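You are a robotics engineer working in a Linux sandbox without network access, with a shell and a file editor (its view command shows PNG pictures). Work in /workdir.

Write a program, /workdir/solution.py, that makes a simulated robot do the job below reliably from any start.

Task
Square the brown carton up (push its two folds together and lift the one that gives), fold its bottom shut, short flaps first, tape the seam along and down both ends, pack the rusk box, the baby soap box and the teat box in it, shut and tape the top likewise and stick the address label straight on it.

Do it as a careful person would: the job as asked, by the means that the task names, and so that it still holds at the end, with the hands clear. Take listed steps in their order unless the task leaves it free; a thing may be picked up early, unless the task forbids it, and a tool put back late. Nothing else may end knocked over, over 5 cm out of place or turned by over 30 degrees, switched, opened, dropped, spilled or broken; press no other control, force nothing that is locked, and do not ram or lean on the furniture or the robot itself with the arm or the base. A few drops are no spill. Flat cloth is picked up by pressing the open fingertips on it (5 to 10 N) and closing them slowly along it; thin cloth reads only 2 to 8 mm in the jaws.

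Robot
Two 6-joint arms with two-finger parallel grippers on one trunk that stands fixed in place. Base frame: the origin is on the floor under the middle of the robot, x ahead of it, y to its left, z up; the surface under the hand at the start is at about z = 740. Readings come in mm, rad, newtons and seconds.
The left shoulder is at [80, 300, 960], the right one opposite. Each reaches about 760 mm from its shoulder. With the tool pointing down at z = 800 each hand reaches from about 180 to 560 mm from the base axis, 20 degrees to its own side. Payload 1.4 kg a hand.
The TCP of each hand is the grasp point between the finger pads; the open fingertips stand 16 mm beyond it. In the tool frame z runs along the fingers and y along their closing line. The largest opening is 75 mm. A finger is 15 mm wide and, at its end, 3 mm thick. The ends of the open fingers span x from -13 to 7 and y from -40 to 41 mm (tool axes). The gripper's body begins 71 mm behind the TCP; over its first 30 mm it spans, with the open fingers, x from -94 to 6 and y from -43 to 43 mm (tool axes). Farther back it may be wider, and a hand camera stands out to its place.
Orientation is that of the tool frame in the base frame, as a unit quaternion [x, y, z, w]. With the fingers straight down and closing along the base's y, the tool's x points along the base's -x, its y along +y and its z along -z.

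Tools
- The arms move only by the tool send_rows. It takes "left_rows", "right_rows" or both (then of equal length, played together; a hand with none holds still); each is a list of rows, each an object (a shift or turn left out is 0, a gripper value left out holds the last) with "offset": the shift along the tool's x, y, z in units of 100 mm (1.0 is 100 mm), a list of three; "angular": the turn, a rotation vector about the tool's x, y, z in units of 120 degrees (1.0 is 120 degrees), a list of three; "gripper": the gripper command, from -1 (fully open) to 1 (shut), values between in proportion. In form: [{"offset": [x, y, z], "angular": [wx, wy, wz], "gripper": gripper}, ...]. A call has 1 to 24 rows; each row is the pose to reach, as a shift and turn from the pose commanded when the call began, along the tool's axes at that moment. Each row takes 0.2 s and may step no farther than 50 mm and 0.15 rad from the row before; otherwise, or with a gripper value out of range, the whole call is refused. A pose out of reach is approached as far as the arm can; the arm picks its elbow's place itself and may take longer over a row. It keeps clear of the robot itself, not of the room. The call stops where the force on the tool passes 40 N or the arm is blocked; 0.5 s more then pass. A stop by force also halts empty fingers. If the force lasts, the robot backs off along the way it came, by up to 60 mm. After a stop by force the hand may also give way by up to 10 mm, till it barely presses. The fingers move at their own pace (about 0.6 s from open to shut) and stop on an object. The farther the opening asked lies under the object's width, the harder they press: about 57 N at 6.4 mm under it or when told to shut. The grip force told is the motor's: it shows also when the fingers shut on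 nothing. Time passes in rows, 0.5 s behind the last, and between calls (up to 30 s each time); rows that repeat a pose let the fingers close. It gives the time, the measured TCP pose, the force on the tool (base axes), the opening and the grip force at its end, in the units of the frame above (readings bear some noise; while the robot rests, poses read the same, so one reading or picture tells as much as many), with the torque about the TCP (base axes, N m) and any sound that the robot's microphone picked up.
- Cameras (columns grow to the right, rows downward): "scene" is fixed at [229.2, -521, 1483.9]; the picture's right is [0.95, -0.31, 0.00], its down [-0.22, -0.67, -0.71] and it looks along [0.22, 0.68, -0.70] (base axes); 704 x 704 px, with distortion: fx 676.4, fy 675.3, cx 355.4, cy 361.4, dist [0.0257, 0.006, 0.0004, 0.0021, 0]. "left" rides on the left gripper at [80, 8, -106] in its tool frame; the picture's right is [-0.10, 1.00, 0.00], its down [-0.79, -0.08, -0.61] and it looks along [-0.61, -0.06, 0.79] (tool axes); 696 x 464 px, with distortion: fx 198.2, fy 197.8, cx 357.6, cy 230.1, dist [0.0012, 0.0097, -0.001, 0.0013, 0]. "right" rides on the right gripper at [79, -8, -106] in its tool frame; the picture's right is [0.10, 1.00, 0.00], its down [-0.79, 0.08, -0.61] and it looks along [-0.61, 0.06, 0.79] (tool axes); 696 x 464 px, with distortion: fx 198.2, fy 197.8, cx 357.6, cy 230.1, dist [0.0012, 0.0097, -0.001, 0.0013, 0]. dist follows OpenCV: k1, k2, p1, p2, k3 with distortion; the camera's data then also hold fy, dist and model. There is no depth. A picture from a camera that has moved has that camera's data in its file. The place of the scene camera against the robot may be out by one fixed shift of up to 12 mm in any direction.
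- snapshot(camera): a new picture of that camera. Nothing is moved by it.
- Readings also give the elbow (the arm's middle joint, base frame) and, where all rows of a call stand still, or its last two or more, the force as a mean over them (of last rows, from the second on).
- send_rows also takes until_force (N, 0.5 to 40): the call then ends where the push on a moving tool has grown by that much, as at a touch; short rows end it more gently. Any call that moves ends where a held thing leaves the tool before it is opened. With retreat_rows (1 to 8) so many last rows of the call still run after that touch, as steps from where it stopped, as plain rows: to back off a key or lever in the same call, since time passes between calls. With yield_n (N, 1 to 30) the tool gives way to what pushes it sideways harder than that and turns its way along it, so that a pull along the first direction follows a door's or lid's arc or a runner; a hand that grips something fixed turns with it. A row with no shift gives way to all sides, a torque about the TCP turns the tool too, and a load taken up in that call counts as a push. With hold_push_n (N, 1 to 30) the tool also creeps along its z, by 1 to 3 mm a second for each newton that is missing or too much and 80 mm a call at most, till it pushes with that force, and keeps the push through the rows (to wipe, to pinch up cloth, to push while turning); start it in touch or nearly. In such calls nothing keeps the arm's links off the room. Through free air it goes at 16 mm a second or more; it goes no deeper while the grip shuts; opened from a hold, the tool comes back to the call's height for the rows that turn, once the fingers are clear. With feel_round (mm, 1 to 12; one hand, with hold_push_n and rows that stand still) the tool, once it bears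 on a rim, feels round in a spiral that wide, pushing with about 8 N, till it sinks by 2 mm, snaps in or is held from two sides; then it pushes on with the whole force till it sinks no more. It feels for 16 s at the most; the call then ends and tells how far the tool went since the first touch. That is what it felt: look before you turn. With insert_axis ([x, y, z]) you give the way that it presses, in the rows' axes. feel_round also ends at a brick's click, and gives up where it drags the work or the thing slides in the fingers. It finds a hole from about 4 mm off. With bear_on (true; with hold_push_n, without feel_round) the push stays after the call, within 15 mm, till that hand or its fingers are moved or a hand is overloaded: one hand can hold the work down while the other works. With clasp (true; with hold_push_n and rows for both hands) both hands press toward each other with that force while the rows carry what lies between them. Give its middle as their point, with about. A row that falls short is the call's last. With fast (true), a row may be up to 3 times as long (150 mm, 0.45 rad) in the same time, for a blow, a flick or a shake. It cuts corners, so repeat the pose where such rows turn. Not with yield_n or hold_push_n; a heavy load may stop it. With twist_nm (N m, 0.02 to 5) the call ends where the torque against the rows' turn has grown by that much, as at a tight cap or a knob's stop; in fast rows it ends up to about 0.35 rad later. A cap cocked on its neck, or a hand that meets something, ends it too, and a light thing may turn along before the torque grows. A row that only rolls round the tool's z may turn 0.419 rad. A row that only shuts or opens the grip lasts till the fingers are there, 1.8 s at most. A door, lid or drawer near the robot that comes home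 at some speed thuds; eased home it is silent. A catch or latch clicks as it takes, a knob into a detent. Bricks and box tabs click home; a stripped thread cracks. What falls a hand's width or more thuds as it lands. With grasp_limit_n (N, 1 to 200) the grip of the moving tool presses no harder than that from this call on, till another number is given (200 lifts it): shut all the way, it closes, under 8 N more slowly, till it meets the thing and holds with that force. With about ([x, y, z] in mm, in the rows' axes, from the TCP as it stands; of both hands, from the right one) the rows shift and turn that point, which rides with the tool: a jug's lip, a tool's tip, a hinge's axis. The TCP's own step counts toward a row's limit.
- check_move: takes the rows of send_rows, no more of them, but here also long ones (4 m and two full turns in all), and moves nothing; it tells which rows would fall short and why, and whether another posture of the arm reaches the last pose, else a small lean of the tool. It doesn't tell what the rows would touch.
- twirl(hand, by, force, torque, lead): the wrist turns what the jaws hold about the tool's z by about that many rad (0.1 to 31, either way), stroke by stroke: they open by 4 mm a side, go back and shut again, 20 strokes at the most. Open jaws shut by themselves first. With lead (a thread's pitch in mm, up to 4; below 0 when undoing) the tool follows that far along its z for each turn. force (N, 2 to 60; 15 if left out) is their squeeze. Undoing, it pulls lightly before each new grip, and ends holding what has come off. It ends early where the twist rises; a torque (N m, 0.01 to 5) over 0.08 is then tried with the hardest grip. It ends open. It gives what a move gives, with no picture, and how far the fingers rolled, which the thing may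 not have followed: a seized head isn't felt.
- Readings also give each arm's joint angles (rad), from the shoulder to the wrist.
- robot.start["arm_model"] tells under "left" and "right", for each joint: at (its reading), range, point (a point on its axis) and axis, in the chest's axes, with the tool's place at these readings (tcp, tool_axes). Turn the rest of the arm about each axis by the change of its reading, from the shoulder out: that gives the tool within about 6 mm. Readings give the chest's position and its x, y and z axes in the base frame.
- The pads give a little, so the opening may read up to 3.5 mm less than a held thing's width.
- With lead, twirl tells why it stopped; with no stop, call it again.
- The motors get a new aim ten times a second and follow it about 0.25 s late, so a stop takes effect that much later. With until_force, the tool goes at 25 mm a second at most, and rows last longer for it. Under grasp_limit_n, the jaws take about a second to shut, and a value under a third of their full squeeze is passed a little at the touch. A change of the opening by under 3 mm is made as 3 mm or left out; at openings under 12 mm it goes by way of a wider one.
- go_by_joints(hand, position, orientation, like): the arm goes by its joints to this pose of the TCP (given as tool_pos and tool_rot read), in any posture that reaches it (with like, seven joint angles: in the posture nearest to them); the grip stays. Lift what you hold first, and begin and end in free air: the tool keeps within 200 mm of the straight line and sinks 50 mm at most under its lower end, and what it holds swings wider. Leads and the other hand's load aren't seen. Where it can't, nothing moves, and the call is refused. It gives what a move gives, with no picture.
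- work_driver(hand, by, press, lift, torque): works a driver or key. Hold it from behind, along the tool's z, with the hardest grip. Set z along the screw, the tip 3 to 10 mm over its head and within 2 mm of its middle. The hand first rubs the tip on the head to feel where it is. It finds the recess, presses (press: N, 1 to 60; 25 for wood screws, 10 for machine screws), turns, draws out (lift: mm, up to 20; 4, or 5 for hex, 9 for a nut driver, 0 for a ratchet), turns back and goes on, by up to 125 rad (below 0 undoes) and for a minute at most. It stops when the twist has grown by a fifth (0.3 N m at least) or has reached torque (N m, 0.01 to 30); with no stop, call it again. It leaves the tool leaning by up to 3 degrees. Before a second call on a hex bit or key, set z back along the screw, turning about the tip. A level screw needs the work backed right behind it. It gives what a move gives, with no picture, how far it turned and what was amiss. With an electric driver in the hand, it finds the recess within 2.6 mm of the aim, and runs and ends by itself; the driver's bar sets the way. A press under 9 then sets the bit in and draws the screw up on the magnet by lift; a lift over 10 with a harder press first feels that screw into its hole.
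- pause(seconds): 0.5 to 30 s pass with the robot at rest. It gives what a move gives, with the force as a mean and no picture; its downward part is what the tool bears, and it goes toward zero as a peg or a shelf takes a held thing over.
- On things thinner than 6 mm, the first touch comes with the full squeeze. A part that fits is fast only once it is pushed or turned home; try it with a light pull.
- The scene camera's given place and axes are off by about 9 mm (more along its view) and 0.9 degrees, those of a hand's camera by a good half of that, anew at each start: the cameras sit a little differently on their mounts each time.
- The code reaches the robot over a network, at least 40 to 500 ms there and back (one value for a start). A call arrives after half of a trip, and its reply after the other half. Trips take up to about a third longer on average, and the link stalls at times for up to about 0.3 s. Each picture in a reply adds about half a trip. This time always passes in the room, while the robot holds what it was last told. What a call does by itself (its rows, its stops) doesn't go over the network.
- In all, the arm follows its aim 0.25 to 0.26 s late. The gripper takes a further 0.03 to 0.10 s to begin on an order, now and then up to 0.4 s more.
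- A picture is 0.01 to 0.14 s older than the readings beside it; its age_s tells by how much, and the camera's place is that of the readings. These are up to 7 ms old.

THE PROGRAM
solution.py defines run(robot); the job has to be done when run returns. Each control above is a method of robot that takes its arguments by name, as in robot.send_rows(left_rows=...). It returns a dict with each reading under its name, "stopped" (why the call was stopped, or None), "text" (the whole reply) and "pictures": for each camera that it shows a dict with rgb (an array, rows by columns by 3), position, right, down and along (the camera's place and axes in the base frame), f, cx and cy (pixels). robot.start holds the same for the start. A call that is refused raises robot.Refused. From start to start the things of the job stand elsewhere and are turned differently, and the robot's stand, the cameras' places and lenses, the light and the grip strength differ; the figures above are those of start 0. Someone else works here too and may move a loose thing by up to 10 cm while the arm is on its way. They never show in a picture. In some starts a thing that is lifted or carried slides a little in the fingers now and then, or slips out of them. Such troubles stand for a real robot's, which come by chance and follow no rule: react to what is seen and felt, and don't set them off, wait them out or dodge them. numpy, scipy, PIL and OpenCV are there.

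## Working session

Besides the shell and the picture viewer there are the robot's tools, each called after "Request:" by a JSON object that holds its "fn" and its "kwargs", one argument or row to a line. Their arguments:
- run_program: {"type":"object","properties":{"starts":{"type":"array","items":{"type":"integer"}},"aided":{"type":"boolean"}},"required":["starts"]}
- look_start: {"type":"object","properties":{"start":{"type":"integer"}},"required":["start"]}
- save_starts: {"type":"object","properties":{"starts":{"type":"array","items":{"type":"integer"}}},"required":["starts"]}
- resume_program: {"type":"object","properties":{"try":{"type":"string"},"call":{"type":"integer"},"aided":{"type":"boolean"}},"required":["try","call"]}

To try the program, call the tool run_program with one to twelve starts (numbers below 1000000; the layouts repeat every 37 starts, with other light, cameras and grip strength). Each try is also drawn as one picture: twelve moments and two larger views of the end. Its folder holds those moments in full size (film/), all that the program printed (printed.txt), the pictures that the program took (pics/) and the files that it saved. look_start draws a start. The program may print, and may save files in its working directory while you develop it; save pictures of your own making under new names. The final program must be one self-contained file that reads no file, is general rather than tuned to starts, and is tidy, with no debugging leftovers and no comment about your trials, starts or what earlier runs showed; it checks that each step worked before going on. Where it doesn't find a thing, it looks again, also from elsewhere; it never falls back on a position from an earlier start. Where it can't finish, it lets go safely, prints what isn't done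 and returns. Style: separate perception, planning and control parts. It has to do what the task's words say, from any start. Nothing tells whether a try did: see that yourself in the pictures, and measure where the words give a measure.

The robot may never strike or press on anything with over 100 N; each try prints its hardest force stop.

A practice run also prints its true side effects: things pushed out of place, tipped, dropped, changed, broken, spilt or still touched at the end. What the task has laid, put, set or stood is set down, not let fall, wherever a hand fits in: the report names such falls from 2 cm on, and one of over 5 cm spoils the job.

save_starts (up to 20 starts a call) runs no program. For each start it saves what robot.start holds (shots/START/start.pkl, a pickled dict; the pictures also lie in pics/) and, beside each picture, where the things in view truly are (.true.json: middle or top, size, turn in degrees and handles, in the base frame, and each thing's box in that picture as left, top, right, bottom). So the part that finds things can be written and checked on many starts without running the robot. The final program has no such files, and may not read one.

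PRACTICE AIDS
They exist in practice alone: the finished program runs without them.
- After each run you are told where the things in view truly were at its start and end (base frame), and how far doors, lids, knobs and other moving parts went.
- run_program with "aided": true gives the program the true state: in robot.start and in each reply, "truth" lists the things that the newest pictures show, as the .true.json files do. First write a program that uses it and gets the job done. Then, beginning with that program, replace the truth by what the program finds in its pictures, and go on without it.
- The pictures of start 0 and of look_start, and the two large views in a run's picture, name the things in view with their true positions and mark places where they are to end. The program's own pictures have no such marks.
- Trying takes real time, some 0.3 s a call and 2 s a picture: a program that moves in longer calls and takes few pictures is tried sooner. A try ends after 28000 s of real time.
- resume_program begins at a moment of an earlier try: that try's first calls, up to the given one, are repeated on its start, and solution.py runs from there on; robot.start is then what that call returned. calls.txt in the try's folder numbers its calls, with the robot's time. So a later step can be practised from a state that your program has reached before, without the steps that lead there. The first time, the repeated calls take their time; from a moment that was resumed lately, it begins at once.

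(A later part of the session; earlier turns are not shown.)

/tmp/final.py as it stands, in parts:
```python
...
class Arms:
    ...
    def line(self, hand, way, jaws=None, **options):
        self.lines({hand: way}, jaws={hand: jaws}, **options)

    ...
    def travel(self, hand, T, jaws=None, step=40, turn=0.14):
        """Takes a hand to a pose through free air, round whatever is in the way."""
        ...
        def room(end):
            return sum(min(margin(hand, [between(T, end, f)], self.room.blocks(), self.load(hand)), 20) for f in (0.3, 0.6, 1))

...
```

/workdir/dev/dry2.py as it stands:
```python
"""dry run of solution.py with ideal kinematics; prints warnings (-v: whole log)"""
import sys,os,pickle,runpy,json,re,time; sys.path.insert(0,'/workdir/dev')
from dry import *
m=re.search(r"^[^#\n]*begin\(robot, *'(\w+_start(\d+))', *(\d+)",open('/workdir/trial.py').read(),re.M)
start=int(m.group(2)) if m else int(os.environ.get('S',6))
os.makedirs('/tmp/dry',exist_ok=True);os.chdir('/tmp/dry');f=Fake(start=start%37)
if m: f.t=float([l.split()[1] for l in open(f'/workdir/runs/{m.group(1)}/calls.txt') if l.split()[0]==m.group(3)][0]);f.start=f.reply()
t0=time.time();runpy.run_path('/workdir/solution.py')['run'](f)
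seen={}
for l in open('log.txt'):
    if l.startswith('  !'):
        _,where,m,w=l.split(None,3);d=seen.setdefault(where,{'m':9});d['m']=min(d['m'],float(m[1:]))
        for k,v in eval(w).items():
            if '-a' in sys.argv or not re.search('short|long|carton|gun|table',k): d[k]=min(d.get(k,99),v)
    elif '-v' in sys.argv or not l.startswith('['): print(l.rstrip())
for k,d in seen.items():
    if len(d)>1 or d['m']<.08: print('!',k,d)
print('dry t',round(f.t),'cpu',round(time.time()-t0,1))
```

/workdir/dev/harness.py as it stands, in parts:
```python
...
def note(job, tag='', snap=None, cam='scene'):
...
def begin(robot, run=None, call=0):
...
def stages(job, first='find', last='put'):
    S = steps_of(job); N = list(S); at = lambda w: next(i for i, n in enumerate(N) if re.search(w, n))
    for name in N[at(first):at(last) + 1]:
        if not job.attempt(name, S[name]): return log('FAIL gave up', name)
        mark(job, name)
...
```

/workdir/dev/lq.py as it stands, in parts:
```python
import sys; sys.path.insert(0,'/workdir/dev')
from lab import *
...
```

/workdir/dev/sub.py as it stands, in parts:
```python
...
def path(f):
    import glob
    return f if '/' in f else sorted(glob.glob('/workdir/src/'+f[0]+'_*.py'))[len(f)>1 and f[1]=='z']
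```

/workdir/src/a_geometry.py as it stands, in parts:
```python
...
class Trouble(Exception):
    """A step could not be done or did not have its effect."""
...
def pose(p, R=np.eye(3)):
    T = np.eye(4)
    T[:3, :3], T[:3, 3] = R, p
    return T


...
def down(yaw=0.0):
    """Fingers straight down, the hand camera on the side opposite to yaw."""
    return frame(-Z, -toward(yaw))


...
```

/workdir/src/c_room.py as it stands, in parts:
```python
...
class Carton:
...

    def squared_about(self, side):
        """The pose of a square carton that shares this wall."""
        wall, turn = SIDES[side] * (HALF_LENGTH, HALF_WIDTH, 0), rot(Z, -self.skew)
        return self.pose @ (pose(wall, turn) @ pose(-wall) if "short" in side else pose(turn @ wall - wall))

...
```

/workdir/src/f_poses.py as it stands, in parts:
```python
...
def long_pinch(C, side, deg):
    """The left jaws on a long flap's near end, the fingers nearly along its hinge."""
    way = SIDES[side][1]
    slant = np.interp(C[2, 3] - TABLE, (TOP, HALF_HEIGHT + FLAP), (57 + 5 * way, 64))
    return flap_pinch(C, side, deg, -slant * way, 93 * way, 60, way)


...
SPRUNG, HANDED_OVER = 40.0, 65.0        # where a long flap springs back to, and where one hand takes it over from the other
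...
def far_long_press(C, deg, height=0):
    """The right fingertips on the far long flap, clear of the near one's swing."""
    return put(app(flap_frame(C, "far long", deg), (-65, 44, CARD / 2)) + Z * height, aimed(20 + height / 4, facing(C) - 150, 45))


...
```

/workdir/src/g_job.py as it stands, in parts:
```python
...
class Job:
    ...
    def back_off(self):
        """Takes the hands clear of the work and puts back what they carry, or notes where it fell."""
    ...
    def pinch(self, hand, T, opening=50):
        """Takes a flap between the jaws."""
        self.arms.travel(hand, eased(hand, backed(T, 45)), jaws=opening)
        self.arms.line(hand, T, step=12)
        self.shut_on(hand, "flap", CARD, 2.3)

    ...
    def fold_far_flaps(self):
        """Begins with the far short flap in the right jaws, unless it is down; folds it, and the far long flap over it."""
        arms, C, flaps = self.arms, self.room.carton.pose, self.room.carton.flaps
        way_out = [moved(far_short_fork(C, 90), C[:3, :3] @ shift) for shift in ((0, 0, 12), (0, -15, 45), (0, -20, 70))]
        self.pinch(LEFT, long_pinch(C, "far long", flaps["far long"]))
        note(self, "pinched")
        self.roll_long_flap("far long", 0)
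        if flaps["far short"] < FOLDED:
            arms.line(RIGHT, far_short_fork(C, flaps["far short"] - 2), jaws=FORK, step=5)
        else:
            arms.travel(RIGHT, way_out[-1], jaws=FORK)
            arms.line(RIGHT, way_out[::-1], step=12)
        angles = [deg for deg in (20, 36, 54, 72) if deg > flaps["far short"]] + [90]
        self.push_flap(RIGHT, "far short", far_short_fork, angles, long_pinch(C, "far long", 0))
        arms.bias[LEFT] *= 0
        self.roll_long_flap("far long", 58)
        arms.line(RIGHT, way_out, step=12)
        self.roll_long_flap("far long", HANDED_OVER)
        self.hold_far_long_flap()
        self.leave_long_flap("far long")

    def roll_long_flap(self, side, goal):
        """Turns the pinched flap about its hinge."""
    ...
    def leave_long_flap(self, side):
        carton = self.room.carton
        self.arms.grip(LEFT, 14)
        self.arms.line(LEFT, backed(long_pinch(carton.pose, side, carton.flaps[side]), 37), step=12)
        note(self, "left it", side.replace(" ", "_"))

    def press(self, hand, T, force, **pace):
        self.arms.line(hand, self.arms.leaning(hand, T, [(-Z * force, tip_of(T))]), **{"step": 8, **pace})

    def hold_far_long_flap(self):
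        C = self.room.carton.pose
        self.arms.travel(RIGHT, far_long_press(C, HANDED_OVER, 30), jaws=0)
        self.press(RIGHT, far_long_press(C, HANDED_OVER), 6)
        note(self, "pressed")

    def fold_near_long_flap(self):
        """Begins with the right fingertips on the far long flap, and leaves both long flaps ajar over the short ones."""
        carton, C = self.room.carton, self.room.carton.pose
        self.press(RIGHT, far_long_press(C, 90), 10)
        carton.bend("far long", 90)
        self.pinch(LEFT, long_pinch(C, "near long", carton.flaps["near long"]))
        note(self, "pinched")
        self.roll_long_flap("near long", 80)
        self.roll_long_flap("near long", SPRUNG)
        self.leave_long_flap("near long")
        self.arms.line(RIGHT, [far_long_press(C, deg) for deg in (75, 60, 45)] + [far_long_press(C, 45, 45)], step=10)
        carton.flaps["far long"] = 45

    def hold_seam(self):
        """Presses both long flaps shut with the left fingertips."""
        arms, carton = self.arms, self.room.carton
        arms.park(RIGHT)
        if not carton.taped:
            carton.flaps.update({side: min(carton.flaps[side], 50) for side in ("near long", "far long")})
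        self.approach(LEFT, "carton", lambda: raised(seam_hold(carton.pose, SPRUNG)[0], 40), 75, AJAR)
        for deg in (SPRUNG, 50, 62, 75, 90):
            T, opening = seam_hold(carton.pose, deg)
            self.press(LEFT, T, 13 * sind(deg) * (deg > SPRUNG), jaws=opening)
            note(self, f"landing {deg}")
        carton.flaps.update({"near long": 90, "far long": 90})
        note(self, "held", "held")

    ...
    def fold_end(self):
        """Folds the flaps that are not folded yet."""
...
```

```bash
cd /workdir; python3 - <<'E'
import sys; sys.path.insert(0,'/workdir/dev'); from sub import *
sub('g','''        self.roll_long_flap("far long", 58)
        arms.line(RIGHT, way_out, step=12)
        self.roll_long_flap("far long", HANDED_OVER)
        self.hold_far_long_flap()
        self.leave_long_flap("far long")
''','''        self.roll_long_flap("far long", 58)
        arms.line(RIGHT, way_out, step=12)
        self.room.carton.creased["far short"] = 87      # the long flap keeps it down
''')
sub('g','''    def hold_far_long_flap(self):
        C = self.room.carton.pose
        self.arms.travel(RIGHT, far_long_press(C, HANDED_OVER, 30), jaws=0)
        self.press(RIGHT, far_long_press(C, HANDED_OVER), 6)
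        note(self, "pressed")
''','''    def hand_over_far_long_flap(self):
        """The left jaws bring it so far down that the right fingertips can hold it without shoving the carton."""
        C = self.room.carton.pose
        self.roll_long_flap("far long", HANDED_OVER)
        self.arms.travel(RIGHT, far_long_press(C, HANDED_OVER, 30), jaws=0)
        self.press(RIGHT, far_long_press(C, HANDED_OVER), 6)
        note(self, "pressed")
        self.leave_long_flap("far long")

    def pinch_near_long_flap(self):
        """Reaches farther on a miss, since the carton creeps away from the hand while it is worked on."""
        carton = self.room.carton
        for creep in (4, 11):
            carton.pose = carton.pose @ pose(creep * X)
            with suppress(Trouble):
                return self.pinch(LEFT, long_pinch(carton.pose, "near long", carton.flaps["near long"]))
        raise Trouble("the jaws did not get the near long flap")
''')
sub('g','''        self.pinch(LEFT, long_pinch(C, "near long", carton.flaps["near long"]))
''','''        self.pinch_near_long_flap()
''')
sub('g','''        else:
            self.hold_far_long_flap()
        self.fold_near_long_flap()''','''        else:
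            self.pinch(LEFT, long_pinch(carton.pose, "far long", carton.flaps["far long"]), 40)
        self.hand_over_far_long_flap()
        self.fold_near_long_flap()''')
E
ls runs/109_start87/st | sort -n | tr '\n' ' ' | cut -c1-900; echo; sed -n 117,175p dev/harness.py; cat dev/build.sh; grep -n "def plan_path" -A42 src/c_room.py
```

```text
0.pkl 1.pkl 2.pkl 3.pkl 4.pkl 5.pkl 6.pkl 7.pkl 8.pkl 9.pkl 10.pkl 11.pkl 12.pkl 13.pkl 14.pkl 15.pkl 16.pkl 17.pkl 18.pkl 19.pkl 20.pkl 21.pkl 22.pkl 23.pkl 24.pkl 25.pkl 26.pkl 27.pkl 28.pkl 29.pkl 30.pkl 31.pkl 32.pkl 33.pkl 34.pkl 35.pkl 36.pkl 37.pkl 38.pkl 39.pkl 40.pkl 41.pkl 42.pkl 43.pkl 44.pkl 45.pkl 46.pkl 47.pkl 48.pkl 49.pkl 50.pkl 51.pkl 52.pkl 53.pkl 54.pkl 55.pkl 56.pkl 57.pkl 58.pkl 59.pkl 60.pkl 61.pkl 62.pkl 63.pkl 64.pkl 65.pkl 66.pkl 67.pkl 68.pkl 69.pkl 70.pkl 71.pkl 72.pkl 73.pkl 74.pkl 75.pkl 76.pkl 77.pkl 78.pkl 79.pkl 80.pkl 81.pkl 82.pkl 83.pkl 84.pkl 85.pkl 86.pkl 87.pkl 88.pkl 89.pkl 90.pkl 91.pkl 92.pkl 93.pkl 94.pkl 95.pkl 96.pkl 97.pkl 98.pkl 99.pkl 100.pkl 101.pkl 102.pkl 103.pkl 104.pkl 105.pkl 106.pkl 107.pkl 108.pkl 109.pkl 110.pkl 111.pkl 112.pkl 113.pkl 114.pkl 115.pkl 116.pkl 117.pkl 118.pkl 119.pkl 120.pkl 121.pkl 122.pkl 123.pkl 124.pkl 125.pkl 12

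                a.read.update({h: p[min(i, len(p) - 1)] for h, p in paths.items()})
                for h in paths:
                    op = dict(a.opening)
                    if (jaws or {}).get(h) is not None and i > 2: a.opening[h] = jaws[h]
                    c = a.clearance(h); a.opening = op; m = min(m, leeway(h, a.read[h]))
                    for nm, v in zip(c.names, c(joints(h, a.read[h]))[0]): w[h[0] + ':' + nm] = min(w.get(h[0] + ':' + nm, 99), v)
            a.read = keep; w = {k: round(float(v)) for k, v in w.items() if v < 8}
            if w or m < .06:
                f = sys._getframe()
                while not isinstance(f.f_locals.get('self'), Job) and f.f_code.co_name != 'trial': f = f.f_back
                log(f'  ! {f.f_code.co_name}:{f.f_lineno} m{m:.2f} {w}')
            return play(paths, jaws, **k)
        job.arms.play = checked
    return job
def things6(job):
    for k, c, size, yaw in (('rusk box', (286, 178, 760), (125, 55, 40), -86), ('baby soap box', (391, 177, 756), (85, 55, 32), -88), ('teat box', (388, 361, 760), (90, 48, 40), 9), ('feeder', (546, 190, 777), (118, 120, 75), 0), ('label', (520, 190, 815), (114, 76, 1), 0), ('gun', (414, -451, 769), SIZES['gun'], -6)):
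        job.room.things[k] = block(pose(c, rot(Z, yaw)), size)
    job.room.things['instructions'] = block(pose((712, -66, 872), rot(Y, 28)), (6, 420, 300))
def run(robot):
    try: trial(robot)
    except Exception as e: log("FAIL", repr(e), *[f"{f.name}:{f.lineno}" for f in traceback.extract_tb(e.__traceback__)[3:]])
def tumble_note(job, C):
    T = job.arms.robot.now
    if not DRY: log('    ', *[k + ints(app(inv(C), T[k]['centre'])) for k in ('left wall', 'right wall', 'back wall', 'brown carton') if k in T])
def things_true(job):
    T = job.arms.robot.truth; l = T['address label']; T.setdefault('label feeder', dict(l, centre=np.add(l['centre'], 26 * toward(l['yaw'] + 90) - 38 * Z), size=(120, 118, 75)))
    for k, name in (('rusk box',) * 2, ('baby soap box',) * 2, ('teat box',) * 2, ('feeder', 'label feeder'), ('label', 'address label')):
        job.room.things[k] = block(pose(T[name]['centre'], rot(Z, T[name]['yaw'])), T[name]['size'])
    F = job.room.things['feeder'][0] @ pose((0, 0, 0), rot(Z, 90))
    job.room.things['instructions'] = block(F @ pose((166, -256, 95), rot(Y, 28)), (6, 420, 300))
    job.room.things['gun'] = block(F @ pose((-132, -650, -8)), SIZES['gun'])

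def fold_note(job, F, tag):
    a = job.arms; T = a.robot.now; c = T.get('brown carton', {}); w = next((abs(T[k]['now'] - o) for k, o in (('left wall', 0), ('right wall', 0), ('back wall', 180)) if k in T), 0)
    log(f'[{a.robot.t:.0f}]', tag, f'L{ints(tip_of(a.read[LEFT]) - tip_of(fold_stop(F, 0, 0)))}F{ints(a.push(LEFT)[1:])}' if tag < 75 else '', f'Re{ints(tip_of(a.read[RIGHT]) - tip_of(fold_lift(F, tag)))}F{ints(a.push(RIGHT)[1:])}', f'w{w:.0f} t{c.get("tilt")}', ints(app(inv(F), c['centre'])) if c else '', c.get('yaw'))
def flat_true(job):
    T = job.arms.robot.truth; c = T.get('brown carton')
    F = pose((*c['centre'][:2], TABLE), rot(Z, c['yaw'] + 90)) if c else pose((T['right wall']['centre'][0], T['right wall']['centre'][1] + 185, TABLE))
    job.room.carton = Carton(lying_pose(F, 2), True); job.room.carton.skew = 88.0
if DRY:
    def dry_discover(eyes, view, name):
        r = eyes.room; T = eyes.arms.robot.truth; at = lambda t, d=0: pose((*t['centre'][:2], TABLE), rot(Z, t['yaw'] + d)); F = at(T['brown carton'], 90)
        r.lay_out(name, F if name == 'carton' else at(T['address label'], 90) if name == 'label' else at(T[name]) if name in GOODS else F @ pose((63, -443, 0), rot(Z, 12))); return True
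    Eyes.discover = dry_discover
    Eyes.learn = lambda *a: None
    Eyes.is_in_place = lambda *a: True

def stages(job, first='find', last='put'):
    S = steps_of(job); N = list(S); at = lambda w: next(i for i, n in enumerate(N) if re.search(w, n))
    for name in N[at(first):at(last) + 1]:
        if not job.attempt(name, S[name]): return log('FAIL gave up', name)
        mark(job, name)
def trouble_note(job, e):
    log(f'TROUBLE @{job.arms.robot.n}', str(e)[:150], *[f"{f.name}:{f.lineno}" for f in traceback.extract_tb(e.__traceback__)[1:]])
    if not DRY: shot(job, 'scene', f'trouble{job.arms.robot.n}')
def grip_note(eyes, hand, q, grip):
    a = eyes.arms; h = a.held[hand]; t = next((v for k, v in a.robot.now.items() if k.endswith(h.name)), None); T = a.read[hand]
    e = lambda g: ints(T[:3, :3].T @ (t['centre'] - (T @ inv(g))[:3, 3])) if t and not DRY else ''
    c = change_from(np.eye(4), inv(grip) @ h.grip); eyes.fits.clear()
#!/bin/bash
# build.sh: src + harness + trial.py -> solution.py ; with args also a dry run
cd /workdir; for f in src/[a-h]_*.py dev/harness.py trial.py; do cat $f; echo; echo; done > solution.py
python3 dev/dry2.py "$@"
194:def plan_path(clearance, start, goal, tries=500):
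195-    """Joint waypoints from start to goal that keep the wanted distance from everything, less near the ends."""
196-    ends = np.array([start, goal])
197-    at_ends = clearance(ends) - 1.5
198-
199-    def length(a, b):
200-        return np.linalg.norm((a - b) * JOINT_WEIGHT, axis=-1)
201-
202-    def free(a, b):
203-        line = np.linspace(a, b, int(length(a, b) / 18) + 2)
204-        need = np.minimum(clearance.wanted, (at_ends[:, None] + 0.12 * length(line, ends[:, None])[..., None]).min(0))
205-        return all((clearance(line[i::4]) >= need[i::4]).all() for i in range(min(4, len(line))))
206-
207-    if free(start, goal):
208-        return [start, goal]
209-    trees = [[[start]], [[goal]]]
210-    for i in range(tries):
211-        grown, met = trees[i % 2], trees[1 - i % 2]
212-        aim = start + (goal - start) * RANDOM.random() + RANDOM.normal(size=6) * (60 + i / 2) / JOINT_WEIGHT
213-        aim = np.clip(aim, np.minimum(ends.min(0), EASY_LOW - 0.1), np.maximum(ends.max(0), EASY_HIGH + 0.1))
214-        branch = min(grown, key=lambda path: length(path[-1], aim))
215-        step = branch[-1] + (aim - branch[-1]) * min(1, RANDOM.uniform(40, 200) / length(branch[-1], aim))
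216-        if not free(branch[-1], step):
217-            continue
218-        grown.append(branch + [step])
219-        nearest = min(met, key=lambda path: length(path[-1], step))
220-        if free(step, nearest[-1]):
221-            path = grown[-1] + nearest[::-1]
222-            return shortened(path[::-1] if i % 2 else path, free)
223-    raise Trouble(f"no free way for the {clearance.hand} arm")
224-
225-
226-def shortened(path, free):
227-    kept, i = [path[0]], 0
228-    while i < len(path) - 1:
229-        i = next(j for j in range(len(path) - 1, i, -1) if j == i + 1 or free(path[i], path[j]))
230-        kept.append(path[i])
231-    return kept
```

```bash
cd /workdir; cat > trial.py <<'E'
def trial(robot):
    job = begin(robot, '109_start87', 150)
    c = job.room.carton; c.creased["far short"] = 87
    c.pose = c.pose @ pose(-4 * X)
    job.fold_near_long_flap()
    job.back_off(); job.is_retry = True
    job.fold_end()
    stages(job, 'tape the bottom', 'tape the bottom')
E
dev/build.sh 2>&1 | tail -20
```

```text
gun roll 0.0 0.0
hub 1.0
lowered 0 0.0
== tape the bottom: call 258 t 544
! roll_tape:2038 {'m': 0.4, 'r:other arm': 3}
! roll_over_edge:2052 {'m': 0.6, 'r:other arm': -2}
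! tape_seam:2090 {'m': 0.43, 'r:other arm': 6}
dry t 544 cpu 3.4
```

Request:
{"fn": "resume_program", "kwargs": {
  "try": "109_start87",
  "call": 150,
  "aided": true
}}

```text
start 87: the program ran to its end; ended at 397 s after 29 calls; force stops 0; side effects: none; picture: runs/110_start87/film.png
truly, at the start (base frame, mm): brown carton middle [486.0, -45.0, 742.0], turned -90.0 degrees; rusk box middle [385.0, 176.0, 760.0], turned -86.0 degrees; brown carton inside top [441.0, -45.0, 818.0], turned -90.0 degrees; baby soap box middle [487.0, 170.0, 756.0], turned -90.0 degrees; teat box middle [455.0, 320.0, 760.0], turned -109.0 degrees; address label middle [620.0, 190.0, 815.0], turned -90.0 degrees; brown carton left bottom flap middle [401.0, -10.0, 748.0], turned to 0.0 degrees (shut 90.0, open 0.0); brown carton front bottom flap middle [397.0, -45.0, 742.0], turned to 0.0 degrees (shut 90.0, open 0.0); brown carton back bottom flap middle [397.0, -195.0, 751.0], turned to 0.0 degrees (shut 90.0, open 0.0); brown carton left wall middle [486.0, -10.0, 748.0], turned to 2.0 degrees (shut 90.0, open 0.0); brown carton right bottom flap middle [401.0, -230.0, 744.0], turned to -0.0 degrees (shut 90.0, open 0.0); brown carton back wall middle [486.0, -195.0, 751.0], turned to 178.0 degrees (shut 90.0, open 0.0); brown carton right wall middle [486.0, -230.0, 744.0], turned to 2.0 degrees (shut 90.0, open 0.0); brown carton left top flap middle [571.0, -10.0, 748.0], turned to 0.0 degrees (shut 90.0, open 0.0); label feeder middle [646.0, 190.0, 777.0], turned -90.0 degrees; brown carton front top flap middle [575.0, -45.0, 742.0], turned to 0.0 degrees (shut 90.0, open 0.0)
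truly, at the end (base frame, mm): brown carton middle [411.0, -120.0, 866.0], turned -44.0 degrees; rusk box middle [385.0, 176.0, 760.0], turned -86.0 degrees; brown carton inside top [464.0, -64.0, 911.0], turned -44.0 degrees; baby soap box middle [487.0, 170.0, 756.0], turned -90.0 degrees; teat box middle [455.0, 320.0, 760.0], turned -109.0 degrees; address label middle [620.0, 190.0, 815.0], turned -90.0 degrees; brown carton left bottom flap middle [410.0, -12.0, 915.0], turned to 87.7 degrees (shut 90.0, open 0.0); brown carton left wall middle [382.0, 14.0, 866.0], turned to 90.6 degrees (shut 90.0, open 0.0); brown carton back bottom flap middle [495.0, -29.0, 941.0], turned to 52.1 degrees (shut 90.0, open 0.0); brown carton front bottom flap middle [427.0, -103.0, 947.0], turned to 37.9 degrees (shut 90.0, open 0.0); brown carton left top flap middle [382.0, 14.0, 782.0], turned to 0.0 degrees (shut 90.0, open 0.0); brown carton back wall middle [515.0, -7.0, 866.0], turned to 89.4 degrees (shut 90.0, open 0.0); brown carton right bottom flap middle [516.0, -115.0, 916.0], turned to 86.6 degrees (shut 90.0, open 0.0); brown carton back top flap middle [515.0, -8.0, 778.0], turned to 1.2 degrees (shut 90.0, open 0.0); brown carton front top flap middle [411.0, -119.0, 778.0], turned to 1.1 degrees (shut 90.0, open 0.0); brown carton right wall middle [544.0, -141.0, 866.0], turned to 90.6 degrees (shut 90.0, open 0.0)
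truly, parts that move: brown carton left bottom flap turns from 90 (shut) to 0 (open) degrees: 0 at the start, -8.5 to 160.5 on the way, 87.7 at the end; brown carton front bottom flap turns from 90 (shut) to 0 (open) degrees: 0 at the start, -1.2 to 77.9 on the way, 37.9 at the end; brown carton back bottom flap turns from 90 (shut) to 0 (open) degrees: 0 at the start, -1.4 to 90.3 on the way, 52.1 at the end; brown carton left wall turns from 90 (shut) to 0 (open) degrees: 2 at the start, 2 to 135 on the way, 90.6 at the end; brown carton right bottom flap turns from 90 (shut) to 0 (open) degrees: -0 at the start, -0 to 95.3 on the way, 86.6 at the end; brown carton back wall turns from 90 (shut) to 0 (open) degrees: 178 at the start, 45 to 178 on the way, 89.4 at the end; brown carton right wall turns from 90 (shut) to 0 (open) degrees: 2 at the start, 2 to 135 on the way, 90.6 at the end; brown carton left top flap turns from 90 (shut) to 0 (open) degrees: 0 at the start, 0 to 0 on the way, 0 at the end
```

```bash
cd /workdir; cat runs/110_start87/log.txt; grep -n "^OPEN\|^BENT\|^AJAR\|^SHUT\|^LOOSE\|^LYING" src/*.py
```

```text
[338] pinched Re[14,9,13]F[0,-1,-9] w2.6 w0.0 bb=90 lb=90 lw=92 rb=90 d[0,0,0] 0.0deg t90
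[342] near long 80 Re[14,9,13]F[0,0,-9] bb=90 fb=78 lb=90 lw=92 rb=90 d[1,0,0] 0.0deg t90
[346] near long 40.0 Re[14,9,13]F[0,-1,-9] bb=90 fb=39 lb=90 lw=92 rb=90 d[1,0,0] 0.0deg t90
[348] left it Re[14,9,13]F[0,-1,-9] bb=90 fb=38 lb=90 lw=92 rb=90 d[1,0,0] 0.0deg t90
@169 fold_end r cart [31,14,31,13,13,18] [0,4,0]~3 [-2,85,87,38,53]
@172 fold_end l cart [29,29,12,20,3,6] [1,2,0]~3 [-4,85,87,40,52]
@175 fold_end r cart [45,5,45,31,27,17] [3,2,0]~19 [-3,84,87,36,82]
FAIL Trouble('the jaws did not get the flap') pinch:1912 shut_on:1690
src/e_vision.py:246:LOOSE = (9, 9, 0, 0, 0, 4)
src/e_vision.py:247:LYING = (9, 9, 2, 0, 0, 4, 7, 1, 1, 0, 1)
src/e_vision.py:248:OPEN = (*LOOSE, 5, 3, 3, 3, 3)
src/e_vision.py:249:BENT = (*LOOSE, 4, 9, 9, 9, 9)
src/e_vision.py:250:AJAR = (5, 5, 0, 0, 0, 2.5, 2, 0, 0, 8, 8)
src/e_vision.py:251:SHUT = (*LOOSE, 1.5)
```

```bash
cd /workdir; python3 - <<'E'
import sys; sys.path.insert(0,'/workdir/dev'); from sub import *
sub('g','''        else:
            self.pinch(LEFT, long_pinch(carton.pose, "far long", carton.flaps["far long"]), 40)
''','''        else:
            carton.let_spring()
            self.pinch(LEFT, long_pinch(carton.pose, "far long", carton.flaps["far long"]), 40)
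''')
sub('g','''            carton.flaps.update({side: min(carton.flaps[side], 50) for side in ("near long", "far long")})
''','''            carton.let_spring()
''')
sub('c','''    def squared_about(self, side):''','''    def let_spring(self):
        """Long flaps that nothing holds do not stay down."""
        self.flaps.update({side: min(self.flaps[side], 50) for side in ("near long", "far long")})

    def squared_about(self, side):''')
E
cat > trial.py <<'E'
def trial(robot):
    job = begin(robot, '109_start87', 155)
    c = job.room.carton; c.creased["far short"] = 87
    for _ in range(2):
        job.back_off(); job.is_retry = True
        job.fold_end()
    stages(job, 'tape the bottom', 'tape the bottom')
E
dev/build.sh 2>&1 | tail -8
```

```text
gun roll 0.0 0.0
hub 0.0
lowered 0 0.0
== tape the bottom: call 286 t 608
! roll_tape:2042 {'m': 0.39, 'r:other arm': 3}
! roll_over_edge:2056 {'m': 0.59, 'r:other arm': -2}
! tape_seam:2094 {'m': 0.42, 'r:other arm': 6}
dry t 608 cpu 4.3
```

Request:
{"fn": "resume_program", "kwargs": {
  "try": "109_start87",
  "call": 155,
  "aided": true
}}

```text
start 87: the program ran to its end; ended at 621 s after 131 calls; force stops 0; side effects: none; picture: runs/111_start87/film.png
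truly, at the start (base frame, mm): brown carton middle [486.0, -45.0, 742.0], turned -90.0 degrees; rusk box middle [385.0, 176.0, 760.0], turned -86.0 degrees; brown carton inside top [441.0, -45.0, 818.0], turned -90.0 degrees; baby soap box middle [487.0, 170.0, 756.0], turned -90.0 degrees; teat box middle [455.0, 320.0, 760.0], turned -109.0 degrees; address label middle [620.0, 190.0, 815.0], turned -90.0 degrees; brown carton left bottom flap middle [401.0, -10.0, 748.0], turned to 0.0 degrees (shut 90.0, open 0.0); brown carton front bottom flap middle [397.0, -45.0, 742.0], turned to 0.0 degrees (shut 90.0, open 0.0); brown carton back bottom flap middle [397.0, -195.0, 751.0], turned to 0.0 degrees (shut 90.0, open 0.0); brown carton left wall middle [486.0, -10.0, 748.0], turned to 2.0 degrees (shut 90.0, open 0.0); brown carton right bottom flap middle [401.0, -230.0, 744.0], turned to -0.0 degrees (shut 90.0, open 0.0); brown carton back wall middle [486.0, -195.0, 751.0], turned to 178.0 degrees (shut 90.0, open 0.0); brown carton right wall middle [486.0, -230.0, 744.0], turned to 2.0 degrees (shut 90.0, open 0.0); brown carton left top flap middle [571.0, -10.0, 748.0], turned to 0.0 degrees (shut 90.0, open 0.0); label feeder middle [646.0, 190.0, 777.0], turned -90.0 degrees; brown carton front top flap middle [575.0, -45.0, 742.0], turned to 0.0 degrees (shut 90.0, open 0.0)
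truly, at the end (base frame, mm): brown carton middle [393.0, -107.0, 866.0], turned -45.0 degrees; rusk box middle [385.0, 176.0, 760.0], turned -86.0 degrees; brown carton inside top [447.0, -53.0, 911.0], turned -45.0 degrees; baby soap box middle [487.0, 170.0, 756.0], turned -90.0 degrees; teat box middle [455.0, 320.0, 760.0], turned -109.0 degrees; address label middle [620.0, 190.0, 815.0], turned -90.0 degrees; brown carton right bottom flap middle [499.0, -105.0, 913.0], turned to 90.0 degrees (shut 90.0, open 0.0); brown carton front bottom flap middle [420.0, -80.0, 917.0], turned to 90.3 degrees (shut 90.0, open 0.0); brown carton right wall middle [526.0, -132.0, 866.0], turned to 90.3 degrees (shut 90.0, open 0.0); brown carton back bottom flap middle [474.0, -25.0, 917.0], turned to 90.3 degrees (shut 90.0, open 0.0); brown carton left bottom flap middle [395.0, 0.0, 913.0], turned to 90.0 degrees (shut 90.0, open 0.0); brown carton back wall middle [501.0, 2.0, 866.0], turned to 89.7 degrees (shut 90.0, open 0.0); brown carton right top flap middle [526.0, -132.0, 782.0], turned to -0.0 degrees (shut 90.0, open 0.0); brown carton left wall middle [368.0, 26.0, 866.0], turned to 90.3 degrees (shut 90.0, open 0.0); brown carton front top flap middle [394.0, -107.0, 778.0], turned to 1.1 degrees (shut 90.0, open 0.0); brown carton back top flap middle [501.0, 2.0, 778.0], turned to 0.1 degrees (shut 90.0, open 0.0)
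truly, parts that move: brown carton left bottom flap turns from 90 (shut) to 0 (open) degrees: 0 at the start, 0 to 90 on the way, 90 at the end; brown carton front bottom flap turns from 90 (shut) to 0 (open) degrees: 0 at the start, -0.8 to 90.3 on the way, 90.3 at the end; brown carton back bottom flap turns from 90 (shut) to 0 (open) degrees: 0 at the start, 0 to 90.3 on the way, 90.3 at the end; brown carton left wall turns from 90 (shut) to 0 (open) degrees: 2 at the start, 2 to 92.4 on the way, 90.3 at the end; brown carton right bottom flap turns from 90 (shut) to 0 (open) degrees: -0 at the start, -0 to 90 on the way, 90 at the end; brown carton back wall turns from 90 (shut) to 0 (open) degrees: 178 at the start, 87.6 to 178 on the way, 89.7 at the end; brown carton right wall turns from 90 (shut) to 0 (open) degrees: 2 at the start, 2 to 92.4 on the way, 90.3 at the end; brown carton left top flap turns from 90 (shut) to 0 (open) degrees: 0 at the start, 0 to 0 on the way, 0 at the end
```

```bash
cd /workdir; grep -v " s-\?[0-9]* e\| edge " runs/111_start87/log.txt
```

```text
@161 fold_end r cart [34,34,7,8,6,2] [1,3,0]~3 [-2,85,87,1,50]
@164 fold_end l cart [28,27,2,2,11] [0,1,0]~3 [-2,85,87,2,50]
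@167 fold_end r cart [32,32,5,2,20,4] [2,2,0]~3 [-2,85,87,1,50]
[377] far long 65.0 bb=64 lb=89 lw=92 rb=87 d[3,-2,0] -0.5deg t90
[381] pressed Re[6,4,9]F[1,0,-7] bb=65 lb=89 lw=92 rb=87 d[2,-1,0] -0.5deg t90
[384] left it Re[5,4,6]F[0,0,-4] bb=70 lb=89 lw=92 rb=88 d[2,-1,0] -0.5deg t90
[393] pinched Re[12,8,13]F[0,0,-9] w2.6 w0.0 bb=90 lb=90 lw=92 rb=90 d[-2,-1,0] -0.5deg t90
[398] near long 80 Re[12,8,13]F[0,0,-9] bb=90 fb=78 lb=90 lw=92 rb=90 d[-2,0,0] -0.5deg t90
[401] near long 40.0 Re[12,8,13]F[0,-1,-9] bb=90 fb=39 lb=90 lw=92 rb=90 d[-2,0,0] -0.5deg t90
[404] left it Re[12,9,13]F[0,-1,-9] bb=90 fb=38 lb=90 lw=92 rb=90 d[-2,0,0] -0.5deg t90
@193 fold_end r cart [33,14,34,15,14,13] [0,4,0]~2 [0,85,87,38,53]
@196 fold_end l cart [32,32,9,7,3,12] [1,0,0]~2 [-1,85,87,38,53]
@199 fold_end r cart [31,20,32,3,5,4] [0,4,0]~2 [0,85,87,37,53]
[453] far long 65.0 bb=65 fb=38 lb=88 lw=91 rb=88 d[3,0,0] -1.3deg t90
[459] pressed Re[6,3,9]F[0,0,-7] bb=65 fb=38 lb=88 lw=91 rb=88 d[3,0,0] -1.3deg t90
[461] left it Re[5,3,7]F[0,0,-5] bb=69 fb=38 lb=89 lw=91 rb=88 d[3,0,0] -0.3deg t90
[473] pinched Re[12,7,13]F[0,0,-10] w2.6 w0.0 bb=90 fb=36 lb=90 lw=91 rb=90 d[-1,0,0] -1.3deg t90
[476] near long 80 Re[11,7,13]F[0,0,-10] bb=90 fb=78 lb=90 lw=91 rb=90 d[-1,0,0] -0.3deg t90
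[480] near long 40.0 Re[11,7,13]F[0,0,-9] bb=90 fb=39 lb=90 lw=91 rb=90 d[-2,1,0] -1.3deg t90
[482] left it Le[3,-2,1]F[-5,11,5] Re[11,8,12]F[0,0,-9] bb=90 fb=39 lb=90 lw=91 rb=90 d[-2,1,0] -1.3deg t90
@223 hold_seam l cart [35,32,29,8,10,5] [-2,1,0]~2 [-1,85,87,40,52]
[503] landing 40.0 bb=53 fb=41 lb=88 lw=90 rb=87 d[2,1,0] -0.1deg t90
[505] landing 50 Le[9,-9,9]F[0,1,-4] bb=61 fb=52 lb=88 lw=90 rb=88 d[2,2,0] -0.1deg t90
[506] landing 62 Le[11,-10,10]F[0,1,-6] bb=72 fb=67 lb=89 lw=90 rb=88 d[2,3,0] -0.1deg t90
[507] landing 75 Le[12,-12,14]F[0,0,-9] bb=82 fb=79 lb=89 lw=90 rb=89 d[1,5,0] -0.1deg t90
[508] landing 90 Le[13,-13,19]F[3,-2,-16] bb=90 fb=90 lb=90 lw=90 rb=90 d[1,5,0] -0.1deg t90
[508] held Le[13,-13,19]F[3,-2,-16] bb=90 fb=90 lb=90 lw=90 rb=90 d[1,5,0] -0.1deg t90
@232 take_gun r gun [46,46] [0,0,0]0 
@235 glance take_gun r gun [32] [-1,-2] [0,0,0]0
gun roll 0.0 21.8
hub 0.9801388664621347
[553] side Le[-2,-12,25]F[2,-4,-15] Re[2,0,10]F[-1,0,-2] bb=90 fb=90 lb=90 lw=90 rb=90 d[1,1,0] -0.1deg t90
lowered 0 2.7
@276 set_down r gun [47,45] [-1,-1,0]-0 
@278 is_taped l cart [27,27] [0,1,0]~4 [-3,85,87,90,90]
@281 tape l 1.00
@283 tape l 1.00
@286 tape r 1.00
== tape the bottom: call 286 t 620
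```

```bash
cd /workdir; echo 'def trial(robot): stages(begin(robot))' > trial.py; python3 dev/final.py; cp solution.py dev/final_v2.py; wc -l solution.py; grep -n "DRY\|note(\|log(\|truth" solution.py | head; python3 -c "import solution"
```

```text
unused: []
2275 lines; longest 141
2274 solution.py
744:        self.tone = cv2.GaussianBlur(np.log(self.rgb.astype(np.float32) + 20), (0, 0), 0.7)
926:    orange = np.stack([tones @ ORANGE, np.log(np.maximum(np.exp(tones) @ (2, -1, -1), 1))], -1)
```

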